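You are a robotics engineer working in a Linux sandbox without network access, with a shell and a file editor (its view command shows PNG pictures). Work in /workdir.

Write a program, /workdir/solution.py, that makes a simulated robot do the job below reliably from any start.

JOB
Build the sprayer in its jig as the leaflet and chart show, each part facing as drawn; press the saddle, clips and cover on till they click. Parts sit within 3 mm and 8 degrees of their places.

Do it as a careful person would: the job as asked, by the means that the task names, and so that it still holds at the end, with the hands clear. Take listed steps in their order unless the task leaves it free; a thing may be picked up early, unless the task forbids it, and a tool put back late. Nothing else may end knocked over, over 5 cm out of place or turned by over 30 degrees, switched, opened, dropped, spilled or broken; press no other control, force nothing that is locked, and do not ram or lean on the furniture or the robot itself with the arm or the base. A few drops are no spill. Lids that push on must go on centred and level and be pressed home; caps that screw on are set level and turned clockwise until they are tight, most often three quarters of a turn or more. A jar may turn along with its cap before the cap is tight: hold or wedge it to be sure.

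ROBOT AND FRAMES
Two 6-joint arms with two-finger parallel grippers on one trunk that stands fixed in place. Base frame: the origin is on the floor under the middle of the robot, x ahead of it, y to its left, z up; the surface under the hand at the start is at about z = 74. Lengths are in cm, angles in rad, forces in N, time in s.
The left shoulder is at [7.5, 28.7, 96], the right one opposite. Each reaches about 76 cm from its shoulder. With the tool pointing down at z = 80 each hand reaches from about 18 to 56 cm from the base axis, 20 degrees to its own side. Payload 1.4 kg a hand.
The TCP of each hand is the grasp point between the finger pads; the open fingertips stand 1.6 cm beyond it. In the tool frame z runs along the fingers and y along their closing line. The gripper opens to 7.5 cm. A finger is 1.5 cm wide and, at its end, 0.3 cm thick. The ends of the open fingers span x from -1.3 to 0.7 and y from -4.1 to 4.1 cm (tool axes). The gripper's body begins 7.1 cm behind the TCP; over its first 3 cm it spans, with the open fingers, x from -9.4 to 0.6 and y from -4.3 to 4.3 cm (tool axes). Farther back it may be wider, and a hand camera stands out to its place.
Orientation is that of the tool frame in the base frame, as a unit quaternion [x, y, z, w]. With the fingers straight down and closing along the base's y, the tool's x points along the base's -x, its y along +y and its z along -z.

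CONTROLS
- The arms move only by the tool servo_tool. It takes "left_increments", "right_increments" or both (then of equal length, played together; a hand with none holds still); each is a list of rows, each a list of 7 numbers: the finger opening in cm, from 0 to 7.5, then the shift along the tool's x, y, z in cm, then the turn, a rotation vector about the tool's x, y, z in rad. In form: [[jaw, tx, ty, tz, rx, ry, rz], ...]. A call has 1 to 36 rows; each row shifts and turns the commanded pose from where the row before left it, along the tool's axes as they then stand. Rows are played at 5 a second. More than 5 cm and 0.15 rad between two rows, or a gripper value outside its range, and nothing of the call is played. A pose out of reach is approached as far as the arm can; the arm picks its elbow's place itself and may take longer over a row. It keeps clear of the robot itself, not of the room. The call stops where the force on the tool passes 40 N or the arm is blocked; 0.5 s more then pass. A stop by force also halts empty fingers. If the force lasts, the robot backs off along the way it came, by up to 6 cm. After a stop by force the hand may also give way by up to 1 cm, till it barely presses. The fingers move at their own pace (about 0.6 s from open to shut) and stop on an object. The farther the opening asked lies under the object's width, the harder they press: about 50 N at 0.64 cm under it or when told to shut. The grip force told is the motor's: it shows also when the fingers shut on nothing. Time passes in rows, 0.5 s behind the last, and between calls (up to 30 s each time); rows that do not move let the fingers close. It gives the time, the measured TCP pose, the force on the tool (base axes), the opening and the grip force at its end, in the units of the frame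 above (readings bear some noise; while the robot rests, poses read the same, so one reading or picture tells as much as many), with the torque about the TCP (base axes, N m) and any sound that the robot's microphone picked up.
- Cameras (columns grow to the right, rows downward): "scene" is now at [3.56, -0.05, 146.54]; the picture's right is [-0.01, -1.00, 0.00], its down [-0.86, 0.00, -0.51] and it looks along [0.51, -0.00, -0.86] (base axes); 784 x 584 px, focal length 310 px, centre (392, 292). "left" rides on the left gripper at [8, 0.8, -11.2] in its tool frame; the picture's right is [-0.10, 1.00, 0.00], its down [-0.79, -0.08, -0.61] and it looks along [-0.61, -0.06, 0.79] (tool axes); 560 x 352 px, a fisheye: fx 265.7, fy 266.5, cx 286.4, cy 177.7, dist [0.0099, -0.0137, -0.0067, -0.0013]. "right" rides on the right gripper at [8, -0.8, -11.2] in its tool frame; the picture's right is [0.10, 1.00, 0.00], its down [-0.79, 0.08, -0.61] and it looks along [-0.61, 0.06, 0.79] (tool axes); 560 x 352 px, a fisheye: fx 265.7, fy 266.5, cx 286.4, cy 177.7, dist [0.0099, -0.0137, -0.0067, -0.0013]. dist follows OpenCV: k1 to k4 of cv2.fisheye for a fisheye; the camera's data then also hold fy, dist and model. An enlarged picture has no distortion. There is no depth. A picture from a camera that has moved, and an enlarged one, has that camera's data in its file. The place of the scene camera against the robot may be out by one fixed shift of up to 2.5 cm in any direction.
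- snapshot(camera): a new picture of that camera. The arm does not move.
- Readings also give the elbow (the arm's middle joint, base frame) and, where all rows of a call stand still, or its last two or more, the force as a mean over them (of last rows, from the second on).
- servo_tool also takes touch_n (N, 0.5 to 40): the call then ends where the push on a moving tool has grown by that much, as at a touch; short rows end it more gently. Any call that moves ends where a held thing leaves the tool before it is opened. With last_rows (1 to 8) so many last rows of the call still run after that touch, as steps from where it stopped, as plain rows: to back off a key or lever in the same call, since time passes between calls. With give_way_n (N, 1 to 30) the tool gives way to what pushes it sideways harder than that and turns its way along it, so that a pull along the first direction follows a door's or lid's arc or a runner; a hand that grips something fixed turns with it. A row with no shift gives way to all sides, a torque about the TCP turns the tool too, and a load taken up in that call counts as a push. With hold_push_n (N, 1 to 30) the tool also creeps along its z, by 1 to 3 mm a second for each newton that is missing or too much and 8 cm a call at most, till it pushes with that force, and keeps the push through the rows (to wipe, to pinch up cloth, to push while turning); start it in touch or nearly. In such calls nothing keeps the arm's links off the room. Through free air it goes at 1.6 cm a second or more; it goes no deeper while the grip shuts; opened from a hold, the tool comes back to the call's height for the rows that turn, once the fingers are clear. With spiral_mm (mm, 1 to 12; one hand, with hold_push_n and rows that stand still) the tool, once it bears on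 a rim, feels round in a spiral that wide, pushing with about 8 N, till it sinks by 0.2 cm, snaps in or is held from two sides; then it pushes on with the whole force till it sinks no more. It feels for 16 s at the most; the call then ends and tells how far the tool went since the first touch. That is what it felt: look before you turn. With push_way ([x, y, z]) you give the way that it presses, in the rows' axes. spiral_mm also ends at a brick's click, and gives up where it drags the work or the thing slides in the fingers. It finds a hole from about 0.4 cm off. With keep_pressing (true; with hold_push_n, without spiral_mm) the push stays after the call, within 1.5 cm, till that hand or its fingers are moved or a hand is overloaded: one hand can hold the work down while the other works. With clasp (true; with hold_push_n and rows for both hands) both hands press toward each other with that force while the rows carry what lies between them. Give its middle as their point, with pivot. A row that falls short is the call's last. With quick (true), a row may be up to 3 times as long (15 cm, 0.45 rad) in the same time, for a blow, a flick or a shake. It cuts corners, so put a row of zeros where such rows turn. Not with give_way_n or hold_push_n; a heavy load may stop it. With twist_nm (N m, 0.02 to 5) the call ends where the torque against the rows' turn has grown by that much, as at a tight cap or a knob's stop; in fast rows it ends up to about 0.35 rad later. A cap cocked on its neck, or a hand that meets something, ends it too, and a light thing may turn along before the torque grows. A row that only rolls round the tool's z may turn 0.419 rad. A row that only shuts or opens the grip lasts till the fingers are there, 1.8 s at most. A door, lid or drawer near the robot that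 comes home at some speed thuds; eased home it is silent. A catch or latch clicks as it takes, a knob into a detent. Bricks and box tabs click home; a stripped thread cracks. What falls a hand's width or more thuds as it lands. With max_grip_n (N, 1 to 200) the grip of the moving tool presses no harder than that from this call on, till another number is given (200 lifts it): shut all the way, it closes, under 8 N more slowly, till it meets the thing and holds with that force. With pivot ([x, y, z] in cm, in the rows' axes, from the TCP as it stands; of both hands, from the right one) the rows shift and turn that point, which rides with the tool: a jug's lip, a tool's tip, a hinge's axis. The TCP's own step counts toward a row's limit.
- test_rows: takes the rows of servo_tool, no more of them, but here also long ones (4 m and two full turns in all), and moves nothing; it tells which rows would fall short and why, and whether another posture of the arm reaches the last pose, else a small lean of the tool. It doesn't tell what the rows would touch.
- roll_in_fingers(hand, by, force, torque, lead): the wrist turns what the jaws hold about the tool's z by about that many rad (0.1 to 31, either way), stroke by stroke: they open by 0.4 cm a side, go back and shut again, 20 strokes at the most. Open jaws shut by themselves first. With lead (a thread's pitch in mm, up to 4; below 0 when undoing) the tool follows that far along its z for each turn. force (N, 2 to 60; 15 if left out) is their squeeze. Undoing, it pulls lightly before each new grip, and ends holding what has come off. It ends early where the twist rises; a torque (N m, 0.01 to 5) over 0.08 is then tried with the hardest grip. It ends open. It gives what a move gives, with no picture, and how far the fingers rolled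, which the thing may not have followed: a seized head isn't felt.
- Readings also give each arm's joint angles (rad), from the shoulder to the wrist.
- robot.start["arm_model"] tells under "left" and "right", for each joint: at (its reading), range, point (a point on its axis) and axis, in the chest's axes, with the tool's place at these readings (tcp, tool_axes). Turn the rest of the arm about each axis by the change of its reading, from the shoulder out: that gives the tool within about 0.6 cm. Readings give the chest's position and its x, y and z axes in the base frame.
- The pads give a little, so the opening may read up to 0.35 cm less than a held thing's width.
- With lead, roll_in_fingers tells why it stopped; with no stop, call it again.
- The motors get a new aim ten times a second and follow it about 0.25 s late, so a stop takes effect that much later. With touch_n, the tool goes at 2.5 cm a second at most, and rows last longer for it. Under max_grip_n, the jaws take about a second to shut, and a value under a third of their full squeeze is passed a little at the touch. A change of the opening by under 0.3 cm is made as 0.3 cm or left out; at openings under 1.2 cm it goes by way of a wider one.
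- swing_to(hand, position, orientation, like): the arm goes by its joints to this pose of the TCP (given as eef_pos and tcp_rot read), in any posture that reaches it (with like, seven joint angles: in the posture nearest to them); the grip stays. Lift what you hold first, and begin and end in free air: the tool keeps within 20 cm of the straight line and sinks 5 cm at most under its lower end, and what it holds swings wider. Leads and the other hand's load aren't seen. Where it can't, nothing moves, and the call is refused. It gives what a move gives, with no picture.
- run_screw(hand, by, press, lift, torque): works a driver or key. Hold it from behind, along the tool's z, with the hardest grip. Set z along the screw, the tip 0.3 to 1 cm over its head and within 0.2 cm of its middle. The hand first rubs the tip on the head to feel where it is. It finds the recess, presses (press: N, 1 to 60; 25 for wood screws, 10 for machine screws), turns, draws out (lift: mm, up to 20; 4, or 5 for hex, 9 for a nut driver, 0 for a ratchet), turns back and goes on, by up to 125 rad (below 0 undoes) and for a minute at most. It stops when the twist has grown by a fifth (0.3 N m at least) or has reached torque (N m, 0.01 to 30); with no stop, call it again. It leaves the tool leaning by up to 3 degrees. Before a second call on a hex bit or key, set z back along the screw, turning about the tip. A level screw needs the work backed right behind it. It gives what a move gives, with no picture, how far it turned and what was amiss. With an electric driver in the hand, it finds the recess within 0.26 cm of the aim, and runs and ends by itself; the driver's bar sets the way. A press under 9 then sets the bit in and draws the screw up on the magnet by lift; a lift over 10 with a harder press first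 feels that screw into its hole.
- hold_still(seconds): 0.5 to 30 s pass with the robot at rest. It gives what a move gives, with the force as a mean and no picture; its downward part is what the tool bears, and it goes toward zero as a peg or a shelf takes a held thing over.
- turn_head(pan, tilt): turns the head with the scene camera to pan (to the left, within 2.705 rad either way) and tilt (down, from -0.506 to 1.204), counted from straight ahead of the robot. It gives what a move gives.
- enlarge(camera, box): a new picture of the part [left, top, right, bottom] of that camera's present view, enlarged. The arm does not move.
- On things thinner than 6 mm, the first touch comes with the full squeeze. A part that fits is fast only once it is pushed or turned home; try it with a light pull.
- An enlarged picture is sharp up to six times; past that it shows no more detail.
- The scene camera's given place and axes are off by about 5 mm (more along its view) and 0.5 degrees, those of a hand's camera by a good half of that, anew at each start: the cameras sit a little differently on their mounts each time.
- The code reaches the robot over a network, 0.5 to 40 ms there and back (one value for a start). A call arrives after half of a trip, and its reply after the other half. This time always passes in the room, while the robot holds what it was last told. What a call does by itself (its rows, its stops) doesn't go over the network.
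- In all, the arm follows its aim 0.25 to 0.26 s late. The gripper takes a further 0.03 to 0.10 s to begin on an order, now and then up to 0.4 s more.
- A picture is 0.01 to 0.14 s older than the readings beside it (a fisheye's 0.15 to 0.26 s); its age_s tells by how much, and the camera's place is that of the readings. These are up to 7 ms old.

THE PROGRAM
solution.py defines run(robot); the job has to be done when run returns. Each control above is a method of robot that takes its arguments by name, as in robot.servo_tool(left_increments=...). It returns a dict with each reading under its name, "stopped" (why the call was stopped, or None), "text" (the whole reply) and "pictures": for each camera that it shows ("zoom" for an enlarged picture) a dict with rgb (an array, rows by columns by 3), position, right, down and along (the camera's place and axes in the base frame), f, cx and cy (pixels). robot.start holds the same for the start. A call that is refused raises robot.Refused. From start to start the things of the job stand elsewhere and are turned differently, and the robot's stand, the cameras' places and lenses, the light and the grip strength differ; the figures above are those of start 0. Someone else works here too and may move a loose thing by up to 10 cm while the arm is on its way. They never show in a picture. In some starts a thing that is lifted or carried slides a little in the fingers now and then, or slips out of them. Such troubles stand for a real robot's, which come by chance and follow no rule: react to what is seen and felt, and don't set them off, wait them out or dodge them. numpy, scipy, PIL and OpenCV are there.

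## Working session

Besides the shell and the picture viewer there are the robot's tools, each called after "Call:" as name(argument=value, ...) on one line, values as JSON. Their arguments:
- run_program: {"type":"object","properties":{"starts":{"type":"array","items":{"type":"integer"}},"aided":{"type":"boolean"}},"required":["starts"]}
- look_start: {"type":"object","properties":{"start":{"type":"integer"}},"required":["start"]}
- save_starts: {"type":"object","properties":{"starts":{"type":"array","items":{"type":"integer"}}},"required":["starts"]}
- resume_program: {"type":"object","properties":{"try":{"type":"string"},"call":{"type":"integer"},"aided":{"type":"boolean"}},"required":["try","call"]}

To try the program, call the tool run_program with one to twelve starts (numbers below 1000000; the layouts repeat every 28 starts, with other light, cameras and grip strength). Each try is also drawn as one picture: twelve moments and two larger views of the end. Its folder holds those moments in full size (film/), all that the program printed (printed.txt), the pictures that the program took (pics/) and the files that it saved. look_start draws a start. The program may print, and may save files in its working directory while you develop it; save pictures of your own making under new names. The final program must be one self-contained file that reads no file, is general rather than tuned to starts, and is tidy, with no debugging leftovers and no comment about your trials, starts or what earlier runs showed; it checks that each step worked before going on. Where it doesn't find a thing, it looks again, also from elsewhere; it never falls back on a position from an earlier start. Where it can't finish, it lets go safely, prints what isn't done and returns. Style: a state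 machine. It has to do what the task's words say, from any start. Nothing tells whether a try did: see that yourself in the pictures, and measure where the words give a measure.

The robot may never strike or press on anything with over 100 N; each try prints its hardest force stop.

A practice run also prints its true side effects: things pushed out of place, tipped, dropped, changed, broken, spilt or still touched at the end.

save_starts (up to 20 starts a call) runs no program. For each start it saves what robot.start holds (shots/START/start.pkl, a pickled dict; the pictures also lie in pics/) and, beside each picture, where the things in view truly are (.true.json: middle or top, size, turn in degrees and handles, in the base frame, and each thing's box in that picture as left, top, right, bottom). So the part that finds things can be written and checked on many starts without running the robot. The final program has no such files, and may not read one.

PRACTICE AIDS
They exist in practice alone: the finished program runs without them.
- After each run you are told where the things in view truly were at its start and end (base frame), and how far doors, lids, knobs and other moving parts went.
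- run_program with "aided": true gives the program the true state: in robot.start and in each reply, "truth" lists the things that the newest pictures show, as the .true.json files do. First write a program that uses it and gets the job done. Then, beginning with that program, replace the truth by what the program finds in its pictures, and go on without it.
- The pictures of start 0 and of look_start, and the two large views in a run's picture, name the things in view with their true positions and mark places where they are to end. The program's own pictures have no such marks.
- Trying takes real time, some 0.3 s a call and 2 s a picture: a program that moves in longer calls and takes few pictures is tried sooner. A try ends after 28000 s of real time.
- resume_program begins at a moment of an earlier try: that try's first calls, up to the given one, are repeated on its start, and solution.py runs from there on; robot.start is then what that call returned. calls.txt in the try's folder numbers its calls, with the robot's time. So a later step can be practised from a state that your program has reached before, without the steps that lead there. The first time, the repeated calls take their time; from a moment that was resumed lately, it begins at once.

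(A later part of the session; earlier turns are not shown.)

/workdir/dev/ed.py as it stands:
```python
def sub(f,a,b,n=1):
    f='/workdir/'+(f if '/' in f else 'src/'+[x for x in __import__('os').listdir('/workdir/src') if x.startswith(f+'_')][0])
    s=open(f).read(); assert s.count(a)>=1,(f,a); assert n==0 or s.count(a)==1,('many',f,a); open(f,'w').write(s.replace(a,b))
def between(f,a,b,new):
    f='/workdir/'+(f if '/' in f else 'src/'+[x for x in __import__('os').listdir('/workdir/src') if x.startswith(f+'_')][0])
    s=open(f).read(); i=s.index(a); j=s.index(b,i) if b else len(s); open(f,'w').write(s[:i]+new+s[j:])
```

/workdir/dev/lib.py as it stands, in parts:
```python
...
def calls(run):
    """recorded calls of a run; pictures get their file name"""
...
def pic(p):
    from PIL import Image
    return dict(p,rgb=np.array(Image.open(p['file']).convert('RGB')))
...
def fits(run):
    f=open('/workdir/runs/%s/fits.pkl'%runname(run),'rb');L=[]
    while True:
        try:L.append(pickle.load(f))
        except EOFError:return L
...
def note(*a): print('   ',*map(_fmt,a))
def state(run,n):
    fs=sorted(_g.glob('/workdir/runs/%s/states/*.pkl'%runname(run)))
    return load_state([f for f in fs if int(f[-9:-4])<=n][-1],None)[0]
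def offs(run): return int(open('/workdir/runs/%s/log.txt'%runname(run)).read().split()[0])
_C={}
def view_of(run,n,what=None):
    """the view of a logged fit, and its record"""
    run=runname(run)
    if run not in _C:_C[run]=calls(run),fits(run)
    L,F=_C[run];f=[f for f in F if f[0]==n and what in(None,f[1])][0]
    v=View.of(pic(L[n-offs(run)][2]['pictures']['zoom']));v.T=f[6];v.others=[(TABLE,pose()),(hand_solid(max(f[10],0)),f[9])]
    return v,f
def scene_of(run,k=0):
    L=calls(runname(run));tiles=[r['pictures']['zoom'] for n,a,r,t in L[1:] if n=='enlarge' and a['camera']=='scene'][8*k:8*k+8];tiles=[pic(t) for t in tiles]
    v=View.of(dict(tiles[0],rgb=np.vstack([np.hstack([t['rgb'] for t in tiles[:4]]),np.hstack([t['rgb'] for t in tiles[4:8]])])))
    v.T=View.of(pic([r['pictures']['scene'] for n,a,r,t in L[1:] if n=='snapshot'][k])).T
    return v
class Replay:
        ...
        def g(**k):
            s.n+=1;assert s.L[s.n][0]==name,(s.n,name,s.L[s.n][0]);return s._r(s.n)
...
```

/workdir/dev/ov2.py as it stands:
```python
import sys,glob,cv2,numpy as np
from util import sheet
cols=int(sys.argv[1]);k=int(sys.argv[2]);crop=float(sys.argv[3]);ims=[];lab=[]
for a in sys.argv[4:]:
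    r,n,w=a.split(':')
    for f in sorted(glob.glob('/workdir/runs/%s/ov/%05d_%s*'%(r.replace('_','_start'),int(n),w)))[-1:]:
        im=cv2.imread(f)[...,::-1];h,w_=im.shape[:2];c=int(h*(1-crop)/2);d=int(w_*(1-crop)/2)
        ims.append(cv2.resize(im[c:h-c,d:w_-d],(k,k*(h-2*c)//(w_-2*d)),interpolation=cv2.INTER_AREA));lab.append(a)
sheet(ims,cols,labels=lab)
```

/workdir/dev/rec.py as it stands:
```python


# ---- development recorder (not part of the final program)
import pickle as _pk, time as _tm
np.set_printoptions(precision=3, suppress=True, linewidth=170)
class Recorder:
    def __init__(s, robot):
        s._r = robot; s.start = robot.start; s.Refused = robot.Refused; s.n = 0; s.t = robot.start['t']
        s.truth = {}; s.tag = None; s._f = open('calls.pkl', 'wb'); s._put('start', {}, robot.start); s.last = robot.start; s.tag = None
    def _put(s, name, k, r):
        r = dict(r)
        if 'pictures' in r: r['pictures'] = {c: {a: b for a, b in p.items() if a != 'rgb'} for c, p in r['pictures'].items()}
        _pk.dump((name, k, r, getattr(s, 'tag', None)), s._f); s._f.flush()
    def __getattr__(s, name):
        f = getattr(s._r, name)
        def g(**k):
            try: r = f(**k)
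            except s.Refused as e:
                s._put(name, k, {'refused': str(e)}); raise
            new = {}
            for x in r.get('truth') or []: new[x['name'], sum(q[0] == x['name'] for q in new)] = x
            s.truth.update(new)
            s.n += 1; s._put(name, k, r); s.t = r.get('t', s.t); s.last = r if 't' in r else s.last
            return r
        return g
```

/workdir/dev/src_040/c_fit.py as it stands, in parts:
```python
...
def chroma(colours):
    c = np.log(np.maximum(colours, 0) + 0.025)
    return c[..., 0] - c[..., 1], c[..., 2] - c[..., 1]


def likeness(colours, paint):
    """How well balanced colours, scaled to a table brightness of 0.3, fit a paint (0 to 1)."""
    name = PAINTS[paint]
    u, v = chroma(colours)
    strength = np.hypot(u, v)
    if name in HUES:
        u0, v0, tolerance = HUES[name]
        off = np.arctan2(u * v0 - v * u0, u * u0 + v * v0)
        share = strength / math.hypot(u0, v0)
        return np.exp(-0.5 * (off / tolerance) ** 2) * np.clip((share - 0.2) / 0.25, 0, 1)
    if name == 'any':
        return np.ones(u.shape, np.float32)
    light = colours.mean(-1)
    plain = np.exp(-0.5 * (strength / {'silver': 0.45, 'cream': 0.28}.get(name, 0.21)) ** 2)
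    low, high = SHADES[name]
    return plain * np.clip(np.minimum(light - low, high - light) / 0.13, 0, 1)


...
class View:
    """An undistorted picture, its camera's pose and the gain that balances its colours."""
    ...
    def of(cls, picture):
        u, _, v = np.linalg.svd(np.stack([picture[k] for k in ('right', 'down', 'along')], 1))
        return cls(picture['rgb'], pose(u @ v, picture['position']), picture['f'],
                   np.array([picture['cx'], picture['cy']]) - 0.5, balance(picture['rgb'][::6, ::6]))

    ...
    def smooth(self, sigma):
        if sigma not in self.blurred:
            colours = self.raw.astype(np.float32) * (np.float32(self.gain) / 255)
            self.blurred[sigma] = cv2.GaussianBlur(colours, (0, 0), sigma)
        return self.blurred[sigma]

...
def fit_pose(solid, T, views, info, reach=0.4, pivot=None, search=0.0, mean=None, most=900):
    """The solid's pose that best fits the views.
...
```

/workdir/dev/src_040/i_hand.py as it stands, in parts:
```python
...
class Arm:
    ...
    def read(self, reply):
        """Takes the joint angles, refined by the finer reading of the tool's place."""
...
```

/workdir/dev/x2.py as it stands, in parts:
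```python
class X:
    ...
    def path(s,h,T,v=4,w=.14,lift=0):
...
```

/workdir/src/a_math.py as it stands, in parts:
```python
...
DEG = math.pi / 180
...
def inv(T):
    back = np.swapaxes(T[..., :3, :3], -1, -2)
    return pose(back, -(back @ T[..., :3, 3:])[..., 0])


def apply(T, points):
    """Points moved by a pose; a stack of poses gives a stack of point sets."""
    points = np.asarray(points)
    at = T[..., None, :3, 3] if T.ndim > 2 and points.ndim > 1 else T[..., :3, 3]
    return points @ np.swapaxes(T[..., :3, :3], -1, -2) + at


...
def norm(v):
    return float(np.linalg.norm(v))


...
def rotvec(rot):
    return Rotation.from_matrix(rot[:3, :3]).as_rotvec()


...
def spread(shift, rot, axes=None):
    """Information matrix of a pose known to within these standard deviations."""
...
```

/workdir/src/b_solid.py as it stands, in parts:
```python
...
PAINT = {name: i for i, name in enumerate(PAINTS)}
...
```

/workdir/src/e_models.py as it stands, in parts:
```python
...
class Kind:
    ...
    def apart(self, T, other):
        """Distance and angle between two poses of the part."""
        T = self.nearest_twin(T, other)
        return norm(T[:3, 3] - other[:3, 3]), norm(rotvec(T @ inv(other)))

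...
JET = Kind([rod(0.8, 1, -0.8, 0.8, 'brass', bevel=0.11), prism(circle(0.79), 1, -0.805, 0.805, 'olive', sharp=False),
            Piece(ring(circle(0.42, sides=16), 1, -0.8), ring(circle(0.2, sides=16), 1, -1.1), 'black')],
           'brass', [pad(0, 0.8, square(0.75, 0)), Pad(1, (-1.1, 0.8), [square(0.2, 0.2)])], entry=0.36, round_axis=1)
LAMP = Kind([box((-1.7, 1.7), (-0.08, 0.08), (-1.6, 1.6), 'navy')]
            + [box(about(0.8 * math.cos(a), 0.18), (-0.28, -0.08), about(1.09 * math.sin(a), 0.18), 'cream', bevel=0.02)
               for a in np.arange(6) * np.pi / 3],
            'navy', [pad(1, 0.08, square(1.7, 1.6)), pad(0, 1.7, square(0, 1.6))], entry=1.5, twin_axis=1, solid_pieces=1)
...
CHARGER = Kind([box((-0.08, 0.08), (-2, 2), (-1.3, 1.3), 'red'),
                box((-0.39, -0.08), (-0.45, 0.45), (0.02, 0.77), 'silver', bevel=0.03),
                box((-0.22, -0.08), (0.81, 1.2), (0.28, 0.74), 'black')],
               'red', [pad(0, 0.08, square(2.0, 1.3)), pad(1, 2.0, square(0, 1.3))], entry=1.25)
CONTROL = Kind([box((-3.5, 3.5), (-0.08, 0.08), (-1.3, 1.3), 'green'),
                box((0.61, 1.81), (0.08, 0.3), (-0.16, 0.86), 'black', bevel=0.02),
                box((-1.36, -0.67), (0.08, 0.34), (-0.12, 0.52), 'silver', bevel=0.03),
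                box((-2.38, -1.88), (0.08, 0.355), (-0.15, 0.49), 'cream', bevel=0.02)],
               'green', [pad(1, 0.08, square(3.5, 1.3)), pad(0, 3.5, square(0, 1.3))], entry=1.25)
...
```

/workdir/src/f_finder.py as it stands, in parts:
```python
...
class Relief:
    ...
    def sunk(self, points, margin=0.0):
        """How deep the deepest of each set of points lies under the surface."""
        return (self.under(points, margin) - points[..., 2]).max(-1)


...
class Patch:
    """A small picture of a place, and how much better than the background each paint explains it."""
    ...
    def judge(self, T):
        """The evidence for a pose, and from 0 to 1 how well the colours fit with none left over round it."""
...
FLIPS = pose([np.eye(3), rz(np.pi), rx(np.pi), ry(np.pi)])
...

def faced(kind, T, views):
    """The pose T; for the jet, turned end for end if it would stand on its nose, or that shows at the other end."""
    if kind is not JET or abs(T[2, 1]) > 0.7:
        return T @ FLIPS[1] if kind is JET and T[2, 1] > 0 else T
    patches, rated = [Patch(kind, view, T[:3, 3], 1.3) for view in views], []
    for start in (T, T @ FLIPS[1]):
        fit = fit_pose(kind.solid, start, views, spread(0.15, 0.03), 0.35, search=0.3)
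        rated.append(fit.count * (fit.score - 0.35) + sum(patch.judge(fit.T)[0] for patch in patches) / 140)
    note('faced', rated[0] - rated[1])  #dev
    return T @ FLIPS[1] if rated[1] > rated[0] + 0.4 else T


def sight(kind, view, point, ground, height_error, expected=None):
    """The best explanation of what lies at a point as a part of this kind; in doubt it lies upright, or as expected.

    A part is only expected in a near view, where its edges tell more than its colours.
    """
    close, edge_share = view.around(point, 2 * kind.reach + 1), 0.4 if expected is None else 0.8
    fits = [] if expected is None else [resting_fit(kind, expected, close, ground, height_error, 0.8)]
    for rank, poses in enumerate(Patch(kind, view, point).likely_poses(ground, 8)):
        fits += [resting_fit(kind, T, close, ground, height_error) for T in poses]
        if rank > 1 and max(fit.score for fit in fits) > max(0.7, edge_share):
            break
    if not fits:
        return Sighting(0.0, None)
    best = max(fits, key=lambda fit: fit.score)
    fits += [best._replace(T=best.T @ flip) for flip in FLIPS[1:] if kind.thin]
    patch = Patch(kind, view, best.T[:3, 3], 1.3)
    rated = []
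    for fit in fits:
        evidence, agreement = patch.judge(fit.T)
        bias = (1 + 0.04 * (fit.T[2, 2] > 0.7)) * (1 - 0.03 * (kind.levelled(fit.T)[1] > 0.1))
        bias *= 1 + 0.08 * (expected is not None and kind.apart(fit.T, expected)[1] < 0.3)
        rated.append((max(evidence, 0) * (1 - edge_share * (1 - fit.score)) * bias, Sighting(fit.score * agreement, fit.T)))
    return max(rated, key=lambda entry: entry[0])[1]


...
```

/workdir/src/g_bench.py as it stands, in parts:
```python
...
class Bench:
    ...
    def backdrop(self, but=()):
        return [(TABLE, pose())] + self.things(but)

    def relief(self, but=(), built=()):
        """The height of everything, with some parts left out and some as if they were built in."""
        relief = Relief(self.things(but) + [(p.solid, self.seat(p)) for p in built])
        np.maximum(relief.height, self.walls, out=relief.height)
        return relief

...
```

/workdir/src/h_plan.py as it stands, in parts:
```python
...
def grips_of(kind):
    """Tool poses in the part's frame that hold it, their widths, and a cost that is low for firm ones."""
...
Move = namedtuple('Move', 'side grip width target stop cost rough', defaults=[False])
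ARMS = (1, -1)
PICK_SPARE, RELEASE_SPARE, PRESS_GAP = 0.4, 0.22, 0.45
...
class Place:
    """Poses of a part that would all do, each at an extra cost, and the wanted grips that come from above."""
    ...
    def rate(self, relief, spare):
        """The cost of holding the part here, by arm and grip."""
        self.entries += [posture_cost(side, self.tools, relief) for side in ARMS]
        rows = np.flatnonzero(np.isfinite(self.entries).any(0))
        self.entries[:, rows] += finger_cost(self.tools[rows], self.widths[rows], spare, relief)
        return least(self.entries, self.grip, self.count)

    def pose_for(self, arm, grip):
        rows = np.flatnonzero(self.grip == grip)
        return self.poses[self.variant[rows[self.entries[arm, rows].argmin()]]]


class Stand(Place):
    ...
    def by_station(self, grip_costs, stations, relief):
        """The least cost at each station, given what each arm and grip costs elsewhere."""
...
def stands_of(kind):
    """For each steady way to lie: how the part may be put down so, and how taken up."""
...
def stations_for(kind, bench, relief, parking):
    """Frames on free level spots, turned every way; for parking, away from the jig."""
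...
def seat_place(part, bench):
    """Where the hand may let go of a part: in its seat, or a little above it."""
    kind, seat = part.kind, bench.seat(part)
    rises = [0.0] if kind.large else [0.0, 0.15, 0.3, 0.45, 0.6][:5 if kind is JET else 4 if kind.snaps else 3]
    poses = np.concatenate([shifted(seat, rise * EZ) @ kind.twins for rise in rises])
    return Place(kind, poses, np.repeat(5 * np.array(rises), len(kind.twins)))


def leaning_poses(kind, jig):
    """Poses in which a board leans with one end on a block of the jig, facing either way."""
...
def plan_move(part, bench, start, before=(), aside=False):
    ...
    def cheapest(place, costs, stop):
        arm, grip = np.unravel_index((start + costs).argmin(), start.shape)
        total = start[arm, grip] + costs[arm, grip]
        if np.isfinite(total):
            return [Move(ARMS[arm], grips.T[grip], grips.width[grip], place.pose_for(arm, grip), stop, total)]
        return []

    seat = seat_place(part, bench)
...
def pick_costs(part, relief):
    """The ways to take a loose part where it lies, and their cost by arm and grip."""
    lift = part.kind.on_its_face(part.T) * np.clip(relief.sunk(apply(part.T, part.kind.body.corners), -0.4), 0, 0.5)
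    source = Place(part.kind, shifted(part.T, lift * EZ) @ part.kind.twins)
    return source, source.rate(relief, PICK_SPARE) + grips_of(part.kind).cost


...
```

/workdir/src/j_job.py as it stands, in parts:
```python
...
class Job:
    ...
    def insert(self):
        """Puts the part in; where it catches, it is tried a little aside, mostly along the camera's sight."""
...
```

View /tmp/a.png

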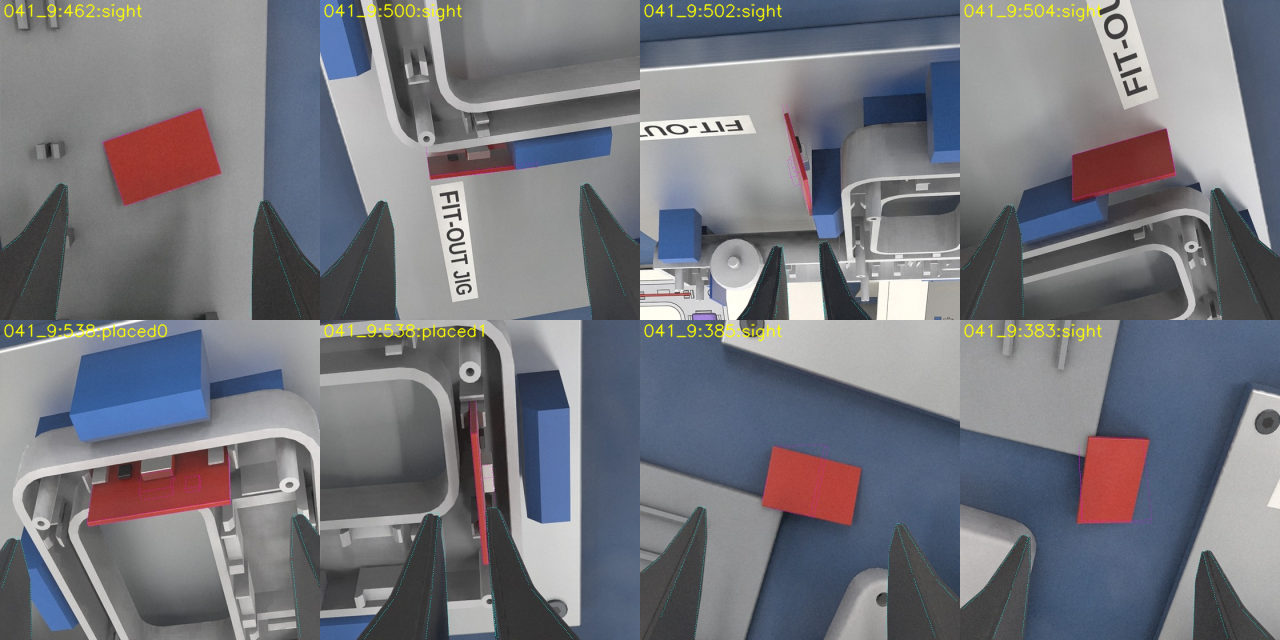

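```bash
cd /workdir/dev; cat > /tmp/t2.py <<'EOF'
import sys; sys.path.insert(0,'/workdir/dev')
from t_plan import *
for run,n,pts in (('041_start7',191,[(.5,.5),(.5,.8),(.2,.6)]),('041_start2',323,[(.5,.5),(.5,.2),(.2,.6)])):
    v,f=view_of(run,n)
    for a in pts:
        c=v.smooth(3)[int(a[1]*v.size[1]),int(a[0]*v.size[0])];print(run,c,np.array(chroma(c)),'navy %.2f table %.2f blue %.2f'%tuple(likeness(c,PAINT[k]) for k in('navy','table','blue')))
job=state('041_start2',337);b=job.bench;p=job.part;k=p.kind;g=grips_of(k)
now=b.relief([p]);src,start=pick_costs(p,now)
direct=seat_place(p,b).rate(now,RELEASE_SPARE);onward=direct+9*(g.width>1)
for T in leaning_poses(k,b.jig):
    h=Place(k,T[None]).rate(now,PICK_SPARE);onward=np.minimum(onward,h+(h+g.cost+direct).min()+3)
nips=np.flatnonzero(np.isfinite(onward).any(0)&(g.width>1))
for i in nips: print(i,g.width[i],g.T[i][:3,2],g.T[i][:3,0],g.T[i][:3,3],onward[:,i],[i in t.grip for _,t in stands_of(k)])
st=stations_for(k,b,now,False);print(st[::24,:3,3])
for put,take in stands_of(k):
    r=take.by_station(onward+g.cost+3,st,now);print(np.isfinite(r).sum(),np.isfinite(put.by_station(start,st,now)).sum(),np.isfinite(put.by_station(start,st,now)+r).sum())
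EOF
python3 /tmp/t2.py; python3 ov2.py 3 420 1 041_9:583:base 041_9:589:held 041_9:617:base
```

```text
041_start7 [0.125 0.234 0.517] [-0.545  0.74 ] navy 0.31 table 0.98 blue 0.93
041_start7 [0.148 0.196 0.264] [-0.243  0.27 ] navy 0.13 table 0.99 blue 1.00
041_start7 [0.224 0.289 0.391] [-0.232  0.283] navy 0.20 table 1.00 blue 0.99
041_start2 [0.168 0.25  0.496] [-0.354  0.639] navy 0.67 table 0.78 blue 0.66
041_start2 [0.234 0.293 0.384] [-0.206  0.251] navy 0.20 table 1.00 blue 0.99
041_start2 [0.225 0.288 0.381] [-0.226  0.26 ] navy 0.15 table 1.00 blue 1.00
45 3.4 [ 0.     0.609 -0.793] [ 0.    -0.793 -0.609] [-0.    -1.502  0.2  ] [  inf 9.736] [False, False]
46 3.4 [ 0.     0.609 -0.793] [ 0.    -0.793 -0.609] [ 0.    -1.502  0.9  ] [  inf 9.736] [False, False]
47 3.4 [ 0.     0.609 -0.793] [ 0.    -0.793 -0.609] [ 0.    -1.502  1.6  ] [  inf 9.736] [False, False]
49 3.4 [ 0.     0.707 -0.707] [ 0.    -0.707 -0.707] [ 0.    -1.607  0.707] [  inf 8.169] [False, True]
50 3.4 [ 0.     0.707 -0.707] [ 0.    -0.707 -0.707] [ 0.    -1.607  1.407] [  inf 9.406] [False, True]
52 3.4 [ 0.     0.793 -0.609] [ 0.    -0.609 -0.793] [ 0.    -1.687  0.502] [  inf 8.776] [False, True]
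53 3.4 [ 0.     0.793 -0.609] [ 0.    -0.609 -0.793] [ 0.    -1.687  1.202] [  inf 8.638] [False, True]
55 3.4 [ 0.     0.866 -0.5  ] [ 0.    -0.5   -0.866] [ 0.    -1.738  0.288] [   inf 11.136] [False, True]
56 3.4 [ 0.     0.866 -0.5  ] [ 0.    -0.5   -0.866] [ 0.    -1.738  0.988] [  inf 9.136] [False, True]
91 3.4 [-0.    -0.609 -0.793] [ 0.     0.793 -0.609] [0.    1.502 0.9  ] [10.187    inf] [False, False]
92 3.4 [-0.    -0.609 -0.793] [ 0.     0.793 -0.609] [0.    1.502 1.6  ] [10.187    inf] [False, False]
93 3.4 [-0.    -0.707 -0.707] [ 0.     0.707 -0.707] [0.    1.607 0.007] [9.583   inf] [True, False]
94 3.4 [-0.    -0.707 -0.707] [ 0.     0.707 -0.707] [0.    1.607 0.707] [10.619    inf] [True, False]
95 3.4 [-0.    -0.707 -0.707] [ 0.     0.707 -0.707] [0.    1.607 1.407] [10.619    inf] [True, False]
96 3.4 [-0.    -0.793 -0.609] [ 0.     0.609 -0.793] [ 0.     1.687 -0.198] [9.962   inf] [True, False]
97 3.4 [-0.    -0.793 -0.609] [ 0.     0.609 -0.793] [0.    1.687 0.502] [9.088   inf] [True, False]
98 3.4 [-0.    -0.793 -0.609] [ 0.     0.609 -0.793] [0.    1.687 1.202] [11.088    inf] [True, False]
100 3.4 [-0.    -0.866 -0.5  ] [ 0.     0.5   -0.866] [0.    1.738 0.288] [9.586   inf] [True, False]
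101 3.4 [-0.    -0.866 -0.5  ] [ 0.     0.5   -0.866] [0.    1.738 0.988] [11.586    inf] [True, False]
135 3.4 [-0.    -0.609 -0.793] [ 0.    -0.793  0.609] [0.    1.486 0.213] [8.131   inf] [True, False]
136 3.4 [-0.    -0.609 -0.793] [ 0.    -0.793  0.609] [0.    1.486 0.913] [8.131   inf] [True, False]
137 3.4 [-0.    -0.609 -0.793] [ 0.    -0.793  0.609] [0.    1.486 1.613] [10.131    inf] [True, False]
138 3.4 [-0.    -0.707 -0.707] [ 0.    -0.707  0.707] [0.    1.593 0.021] [8.912   inf] [True, False]
139 3.4 [-0.    -0.707 -0.707] [ 0.    -0.707  0.707] [0.    1.593 0.721] [8.36  inf] [True, False]
140 3.4 [-0.    -0.707 -0.707] [ 0.    -0.707  0.707] [0.    1.593 1.421] [10.233    inf] [True, False]
143 3.4 [-0.    -0.793 -0.609] [ 0.    -0.609  0.793] [0.    1.674 1.218] [11.195    inf] [True, False]
12713 3.4 [ 0.     0.793 -0.609] [ 0.    -0.609 -0.793] [ 0.    -1.294  0.111] [   inf 10.638] [False, False]
[[ 40. -45.  74.]
 [ 54.  21.  74.]
 [ 47. -49.  74.]
 [ 54.  30.  74.]
 [ 54.  39.  74.]
 [ 55. -41.  74.]
 [ 61.  25.  74.]
 [ 55.  47.  74.]
 [ 55. -50.  74.]
 [ 61.  34.  74.]]
132 0 0
30 144 0
```

View /tmp/a.png

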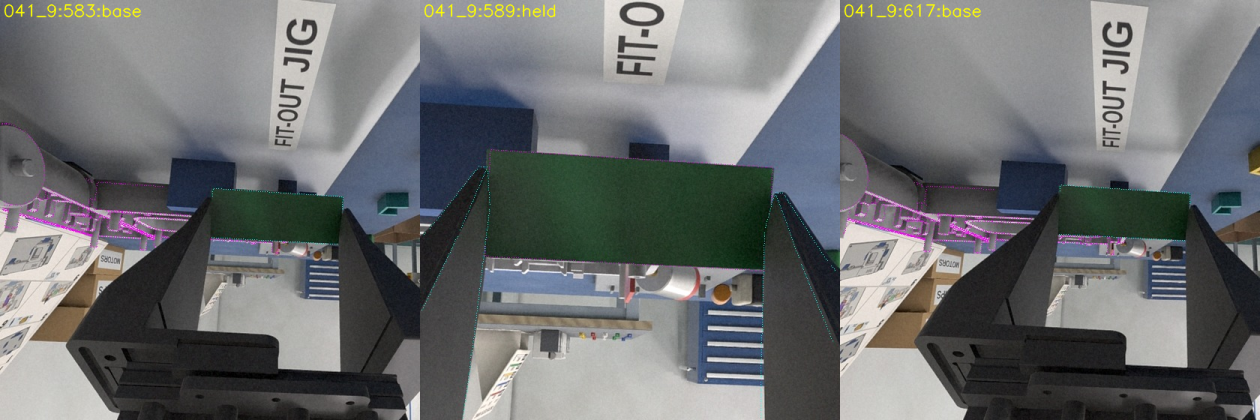

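```bash
cd /workdir/dev; cat > /tmp/t2.py <<'EOF'
import sys; sys.path.insert(0,'/workdir/dev')
from lib import *
for run in sorted(glob.glob('/workdir/runs/041_*')+glob.glob('/workdir/runs/039_*')):
    run=run.split('/')[-1];F=[f for f in fits(run) if f[1]=='sight'][::6][:8];S=[]
    for f in F:
        v,_=view_of(run,f[0],'sight');u,w=chroma(v.smooth(2)[::8,::8]);m=likeness(v.smooth(2)[::8,::8],PAINT['table'])>.7
        if m.mean()>.2: S.append(np.percentile(np.hypot(u,w)[m],[50,85]))
    v=scene_of(run);c=v.smooth(2)[::8,::8];u,w=chroma(c);m=likeness(c,PAINT['table'])>.7
    _C.clear() if 0 else None
    import lib;lib._C.clear()
    print(run,np.max(S,0) if S else None,'scene',np.percentile(np.hypot(u,w)[m],[50,85,95]))
EOF
sed -i 's/    _C.clear() if 0 else None//' /tmp/t2.py; python3 /tmp/t2.py
```

```text
039_start63 [0.451 0.485] scene [0.406 0.44  0.457]
039_start64 [0.512 0.599] scene [0.409 0.438 0.454]
039_start65 [0.596 0.64 ] scene [0.399 0.429 0.445]
039_start66 [0.425 0.543] scene [0.405 0.435 0.452]
039_start67 [0.376 0.404] scene [0.395 0.426 0.441]
039_start69 [0.578 0.64 ] scene [0.39  0.42  0.436]
039_start71 [0.401 0.448] scene [0.397 0.428 0.443]
039_start73 [0.396 0.421] scene [0.39  0.422 0.44 ]
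039_start76 [0.365 0.391] scene [0.377 0.404 0.418]
039_start81 [0.42  0.702] scene [0.403 0.434 0.45 ]
041_start0 [0.38  0.487] scene [0.374 0.401 0.417]
041_start1 [0.387 0.42 ] scene [0.389 0.419 0.436]
041_start2 [0.578 0.748] scene [0.386 0.416 0.431]
041_start3 [0.442 0.477] scene [0.395 0.429 0.449]
041_start4 [0.363 0.393] scene [0.387 0.42  0.437]
041_start5 [0.397 0.606] scene [0.401 0.431 0.448]
041_start6 [0.397 0.424] scene [0.399 0.432 0.447]
041_start7 [0.407 0.674] scene [0.409 0.438 0.453]
041_start8 [0.401 0.438] scene [0.403 0.432 0.449]
041_start9 [0.591 0.64 ] scene [0.402 0.431 0.446]
```

```bash
cd /workdir; cat > /tmp/e4.py <<'EOF'
import sys; sys.path.insert(0,'/workdir/dev')
from ed import *
sub('c','''        return np.exp(-0.5 * (off / tolerance) ** 2) * np.clip((share - 0.2) / 0.25, 0, 1)
''','''        like = np.exp(-0.5 * (off / tolerance) ** 2) * np.clip((share - 0.2) / 0.25, 0, 1)
        if name not in ('navy', 'table'):
            return like
        vivid = np.clip((strength - 0.58) / 0.2, 0, 1)
        return like * (1 - vivid) if name == 'table' else np.maximum(like, vivid * likeness(colours, PAINT['blue']))
''')
sub('c','''to a table brightness of 0.3, fit a paint (0 to 1)."""''','''to a table brightness of 0.3, fit a paint (0 to 1).

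    In full light, navy has the table's hue and is only more vivid.
    """''')
sub('h','''        if np.isfinite(total):
            return [Move(ARMS[arm], grips.T[grip], grips.width[grip], place.pose_for(arm, grip), stop, total)]
        return []
''','''        if not np.isfinite(total):
            return []
        target = place.pose_for(arm, grip)
        idle = stop == 'table' and not aside and sum(kind.apart(target, part.T)) < 1
        return [] if idle else [Move(ARMS[arm], grips.T[grip], grips.width[grip], target, stop, total)]
''')
sub('h',"np.clip(relief.sunk(apply(part.T, part.kind.body.corners), -0.4), 0, 0.5)","np.clip(relief.sunk(apply(part.T, part.kind.body.corners), -0.4) + 0.08, 0, 0.5)")
between('f',"def faced(","def sight(",'''def best_flip(kind, T, views, flips, lead):
    """The pose T, unless the edges and colours in the views speak for one of these flips by such a lead."""
    patches, rated = [Patch(kind, view, T[:3, 3], 1.3) for view in views], []
    for flip in flips:
        fit = fit_pose(kind.solid, T @ flip, views, spread(0.15, 0.03), 0.35, search=0.3)
        rated.append(fit.count * (fit.score - 0.35) + sum(patch.judge(fit.T)[0] for patch in patches) / 140)
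    note('flips', np.array(rated) - rated[0])  #dev
    return T @ flips[np.argmax(rated + lead * np.eye(len(flips))[0])]


def faced(kind, T, views):
    """The pose T; for the jet, turned end for end if it would stand on its nose, or that shows at the other end."""
    if kind is not JET or abs(T[2, 1]) > 0.7:
        return T @ FLIPS[1] if kind is JET and T[2, 1] > 0 else T
    return best_flip(kind, T, views, FLIPS[:2], 0.4)


''')
EOF
python3 /tmp/e4.py; cat > /tmp/t2.py <<'EOF'
import sys; sys.path.insert(0,'/workdir/dev')
from lib import *
import lib
K={'lamp':LAMP,'char':CHARGER,'cont':CONTROL}
for run in ['041_start9','041_start0','041_start1','041_start3','041_start5']+[r.split('/')[-1] for r in sorted(glob.glob('/workdir/runs/039_*'))][:7]:
    L=calls(run);F=fits(run);o=offs(run)
    for name,k in K.items():
        G=[f for f in F if f[2].startswith(name) and f[1].startswith('placed')]
        if not G: continue
        n=G[-1][0];G=[f for f in G if f[0]==n];job=state(run,n-1);views=[]
        for f in G:
            ids=[i for i in range(n-o,n-o-25,-1) if L[i][0]=='enlarge' and abs(L[i][2]['pictures']['zoom']['f']-f[7])<1e-6 and norm(np.array([L[i][2]['pictures']['zoom'][c] for c in('cx','cy')])-.5-f[8])<1e-3]
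            v=View.of(pic(L[ids[0]][2]['pictures']['zoom']));v.T=f[6];v.others=job.bench.backdrop([job.part]);views.append(v)
        print(run,name,len(views),end='');best_flip(k,G[0][4],views,FLIPS,0)
EOF
python3 /tmp/t2.py
```

```text
041_start9 lamp 2    flips [0.00 -50.13 -52.36 4.56]
041_start9 char 2    flips [0.00 9.19 45.19 14.47]
041_start0 lamp 2    flips [0.00 -150.21 -153.62 0.01]
041_start0 char 2    flips [0.00 -63.87 -79.67 -59.32]
041_start0 cont 2    flips [0.00 -44.29 -42.39 -60.82]
041_start1 lamp 2    flips [0.00 -114.62 -118.77 7.10]
041_start1 char 2    flips [0.00 -61.83 -93.77 -66.90]
041_start1 cont 2    flips [0.00 -32.52 -24.59 -69.88]
041_start3 lamp 2    flips [0.00 -103.76 -106.14 5.41]
041_start3 char 2    flips [0.00 -38.84 -76.60 -30.27]
041_start3 cont 2    flips [0.00 -37.01 -25.95 -43.10]
041_start5 lamp 2    flips [0.00 -101.75 -99.78 -0.44]
041_start5 char 2    flips [0.00 -49.41 -78.59 -64.28]
041_start5 cont 2    flips [0.00 -42.96 -39.30 -87.96]
039_start63 lamp 2    flips [0.00 -65.15 -65.92 -1.79]
039_start63 char 2    flips [0.00 -35.49 -66.66 -47.09]
039_start63 cont 3    flips [0.00 -45.86 -38.08 -44.20]
039_start64 lamp 2    flips [0.00 -51.09 -54.30 0.97]
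039_start64 char 2    flips [0.00 -31.02 -49.68 -45.54]
039_start64 cont 2    flips [0.00 -38.53 -39.05 -43.41]
039_start66 lamp 2    flips [0.00 -74.38 -76.41 0.55]
039_start66 char 2    flips [0.00 -60.20 -71.77 -74.62]
039_start66 cont 2    flips [0.00 -53.81 -49.35 -81.95]
039_start67 lamp 2    flips [0.00 -59.69 -58.95 2.21]
039_start67 char 2    flips [0.00 -27.49 -67.86 -39.70]
039_start67 cont 2    flips [0.00 -57.24 -44.82 -48.54]
039_start69 lamp 2    flips [0.00 -122.86 -114.80 -2.03]
039_start69 char 2    flips [0.00 -54.95 -56.48 -41.56]
039_start69 cont 2    flips [0.00 -31.13 -16.43 -4.70]
039_start71 lamp 2    flips [0.00 -84.23 -69.89 5.74]
039_start71 char 2    flips [0.00 -44.68 -56.02 -50.60]
039_start71 cont 2    flips [0.00 -37.40 -24.82 -31.98]
```

```bash
cd /workdir; cat > /tmp/t2.py <<'EOF'
import sys; sys.path.insert(0,'/workdir/dev')
from lib import *
import lib,re
for s in (9,0,1,3,5,8):
    run='041_start%d'%s;log=open('/workdir/runs/%s/log.txt'%run).read().split('\n');last=''
    for i,l in enumerate(log):
        if '->' in l: last=l
        m=re.match(r'(\d+) t.* relocate (.*board)',l)
        if m and last.endswith('block') and ' w0.2' not in last:
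            n=int([x for x in log[i+1:i+4] if 'sight' in x][0].split()[0]);job=state(run,int(m[1]));p=job.part
            v,f=view_of(run,n,'sight');v.others=job.bench.backdrop([p])+v.others[1:]
            T=fit_pose(p.solid,f[3],[v],spread((.6,.6,.24),.03+.15*np.eye(3)[1-p.kind.flat_axis],f[3]),.35,search=1).T
            print(run,n,p.name[:5],log[i-1][-18:],'edge-pick',(rotvec(inv(f[3])@f[4])/DEG).round(),end='');best_flip(p.kind,T,[v],FLIPS,0)
    lib._C.clear()
EOF
python3 /tmp/t2.py
```

```text
041_start9 283 lamp  .37] yaw 0 tilt 12 edge-pick [175.  -1.   2.]    flips [0.00 8.24 7.56 -1.63]
041_start9 500 charg 2] yaw 87 tilt 165 edge-pick [  9.  -0. 178.]    flips [0.00 13.13 2.39 7.51]
041_start0 171 lamp  37] yaw 1 tilt 171 edge-pick [  -1.   -1. -179.]    flips [0.00 7.38 7.03 -2.36]
041_start0 266 charg 2] yaw 270 tilt 11 edge-pick [ 14.   2. 179.]    flips [0.00 -9.22 -17.26 -5.55]
041_start0 375 contr 62] yaw -3 tilt 12 edge-pick [-6. -1. -3.]    flips [0.00 -23.50 -8.82 -19.75]
041_start1 742 lamp  7] yaw -1 tilt 168 edge-pick [-1.  0.  1.]    flips [0.00 -51.57 -52.39 -1.42]
041_start1 879 charg 2] yaw 267 tilt 17 edge-pick [-177.    5.  -22.]    flips [0.00 -10.40 -5.23 -8.52]
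041_start1 1438 charg 2] yaw 229 tilt 90 edge-pick [179.   1.  -4.]    flips [0.00 6.77 14.66 13.59]
041_start1 1492 charg ] yaw -88 tilt 167 edge-pick [  -1. -177.    1.]    flips [0.00 9.80 2.37 12.81]
041_start1 1553 charg 2] yaw 270 tilt 10 edge-pick [-0. -1. -1.]    flips [0.00 -24.12 -38.46 -24.37]
041_start1 1688 contr .62] yaw 0 tilt 11 edge-pick [-4. -0.  0.]    flips [0.00 -27.66 -11.77 -25.42]
041_start3 282 lamp  1.37] yaw 0 tilt 9 edge-pick [172.  -1.   1.]    flips [0.00 20.39 20.24 -0.91]
041_start3 405 charg 2] yaw -90 tilt 11 edge-pick [-0. -0. -0.]    flips [0.00 -25.31 -36.00 -23.94]
041_start3 529 contr .62] yaw 0 tilt 11 edge-pick [-2.  0.  0.]    flips [0.00 -21.58 -12.23 -21.82]
041_start5 261 lamp  37] yaw 0 tilt 171 edge-pick [1. 1. 0.]    flips [0.00 -48.80 -48.03 0.48]
041_start5 396 charg 62] yaw 90 tilt 10 edge-pick [0. 0. 1.]    flips [0.00 -1.46 -7.25 1.57]
041_start5 517 contr 2] yaw 171 tilt 85 edge-pick [179.  -0.   1.]    flips [0.00 19.98 25.42 4.24]
041_start5 584 contr 62] yaw -1 tilt 12 edge-pick [-7. -0. -0.]    flips [0.00 -17.45 -7.38 -22.88]
041_start8 319 lamp  .37] yaw 2 tilt 10 edge-pick [173.   2.   3.]    flips [0.00 2.93 2.72 1.86]
```

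```bash
cd /workdir; wc -l src/*.py; cat dev/mk.sh; ls runs | tail -15
```

```text
   127 src/a_math.py
   135 src/b_solid.py
   300 src/c_fit.py
    68 src/d_arm.py
   379 src/e_models.py
   326 src/f_finder.py
   210 src/g_bench.py
   495 src/h_plan.py
   290 src/i_hand.py
   686 src/j_job.py
  3016 total
#!/bin/bash
# dev build; usage: mk.sh '{"stop":...}'
cd /workdir
echo "${1:-{\}}" > dev/opt.json
rm -f dev/halt
( echo "import os; os.environ['OMP_NUM_THREADS']=os.environ['OPENBLAS_NUM_THREADS']='1'"; cat src/[a-z]_*.py dev/rec.py dev/notes.py ) > solution.py
python3 -c "import ast;ast.parse(open('solution.py').read())" && python3 -m pyflakes solution.py 2>/dev/null | head
039_start71
039_start73
039_start76
039_start81
040_start65
041_start0
041_start1
041_start2
041_start3
041_start4
041_start5
041_start6
041_start7
041_start8
041_start9
```

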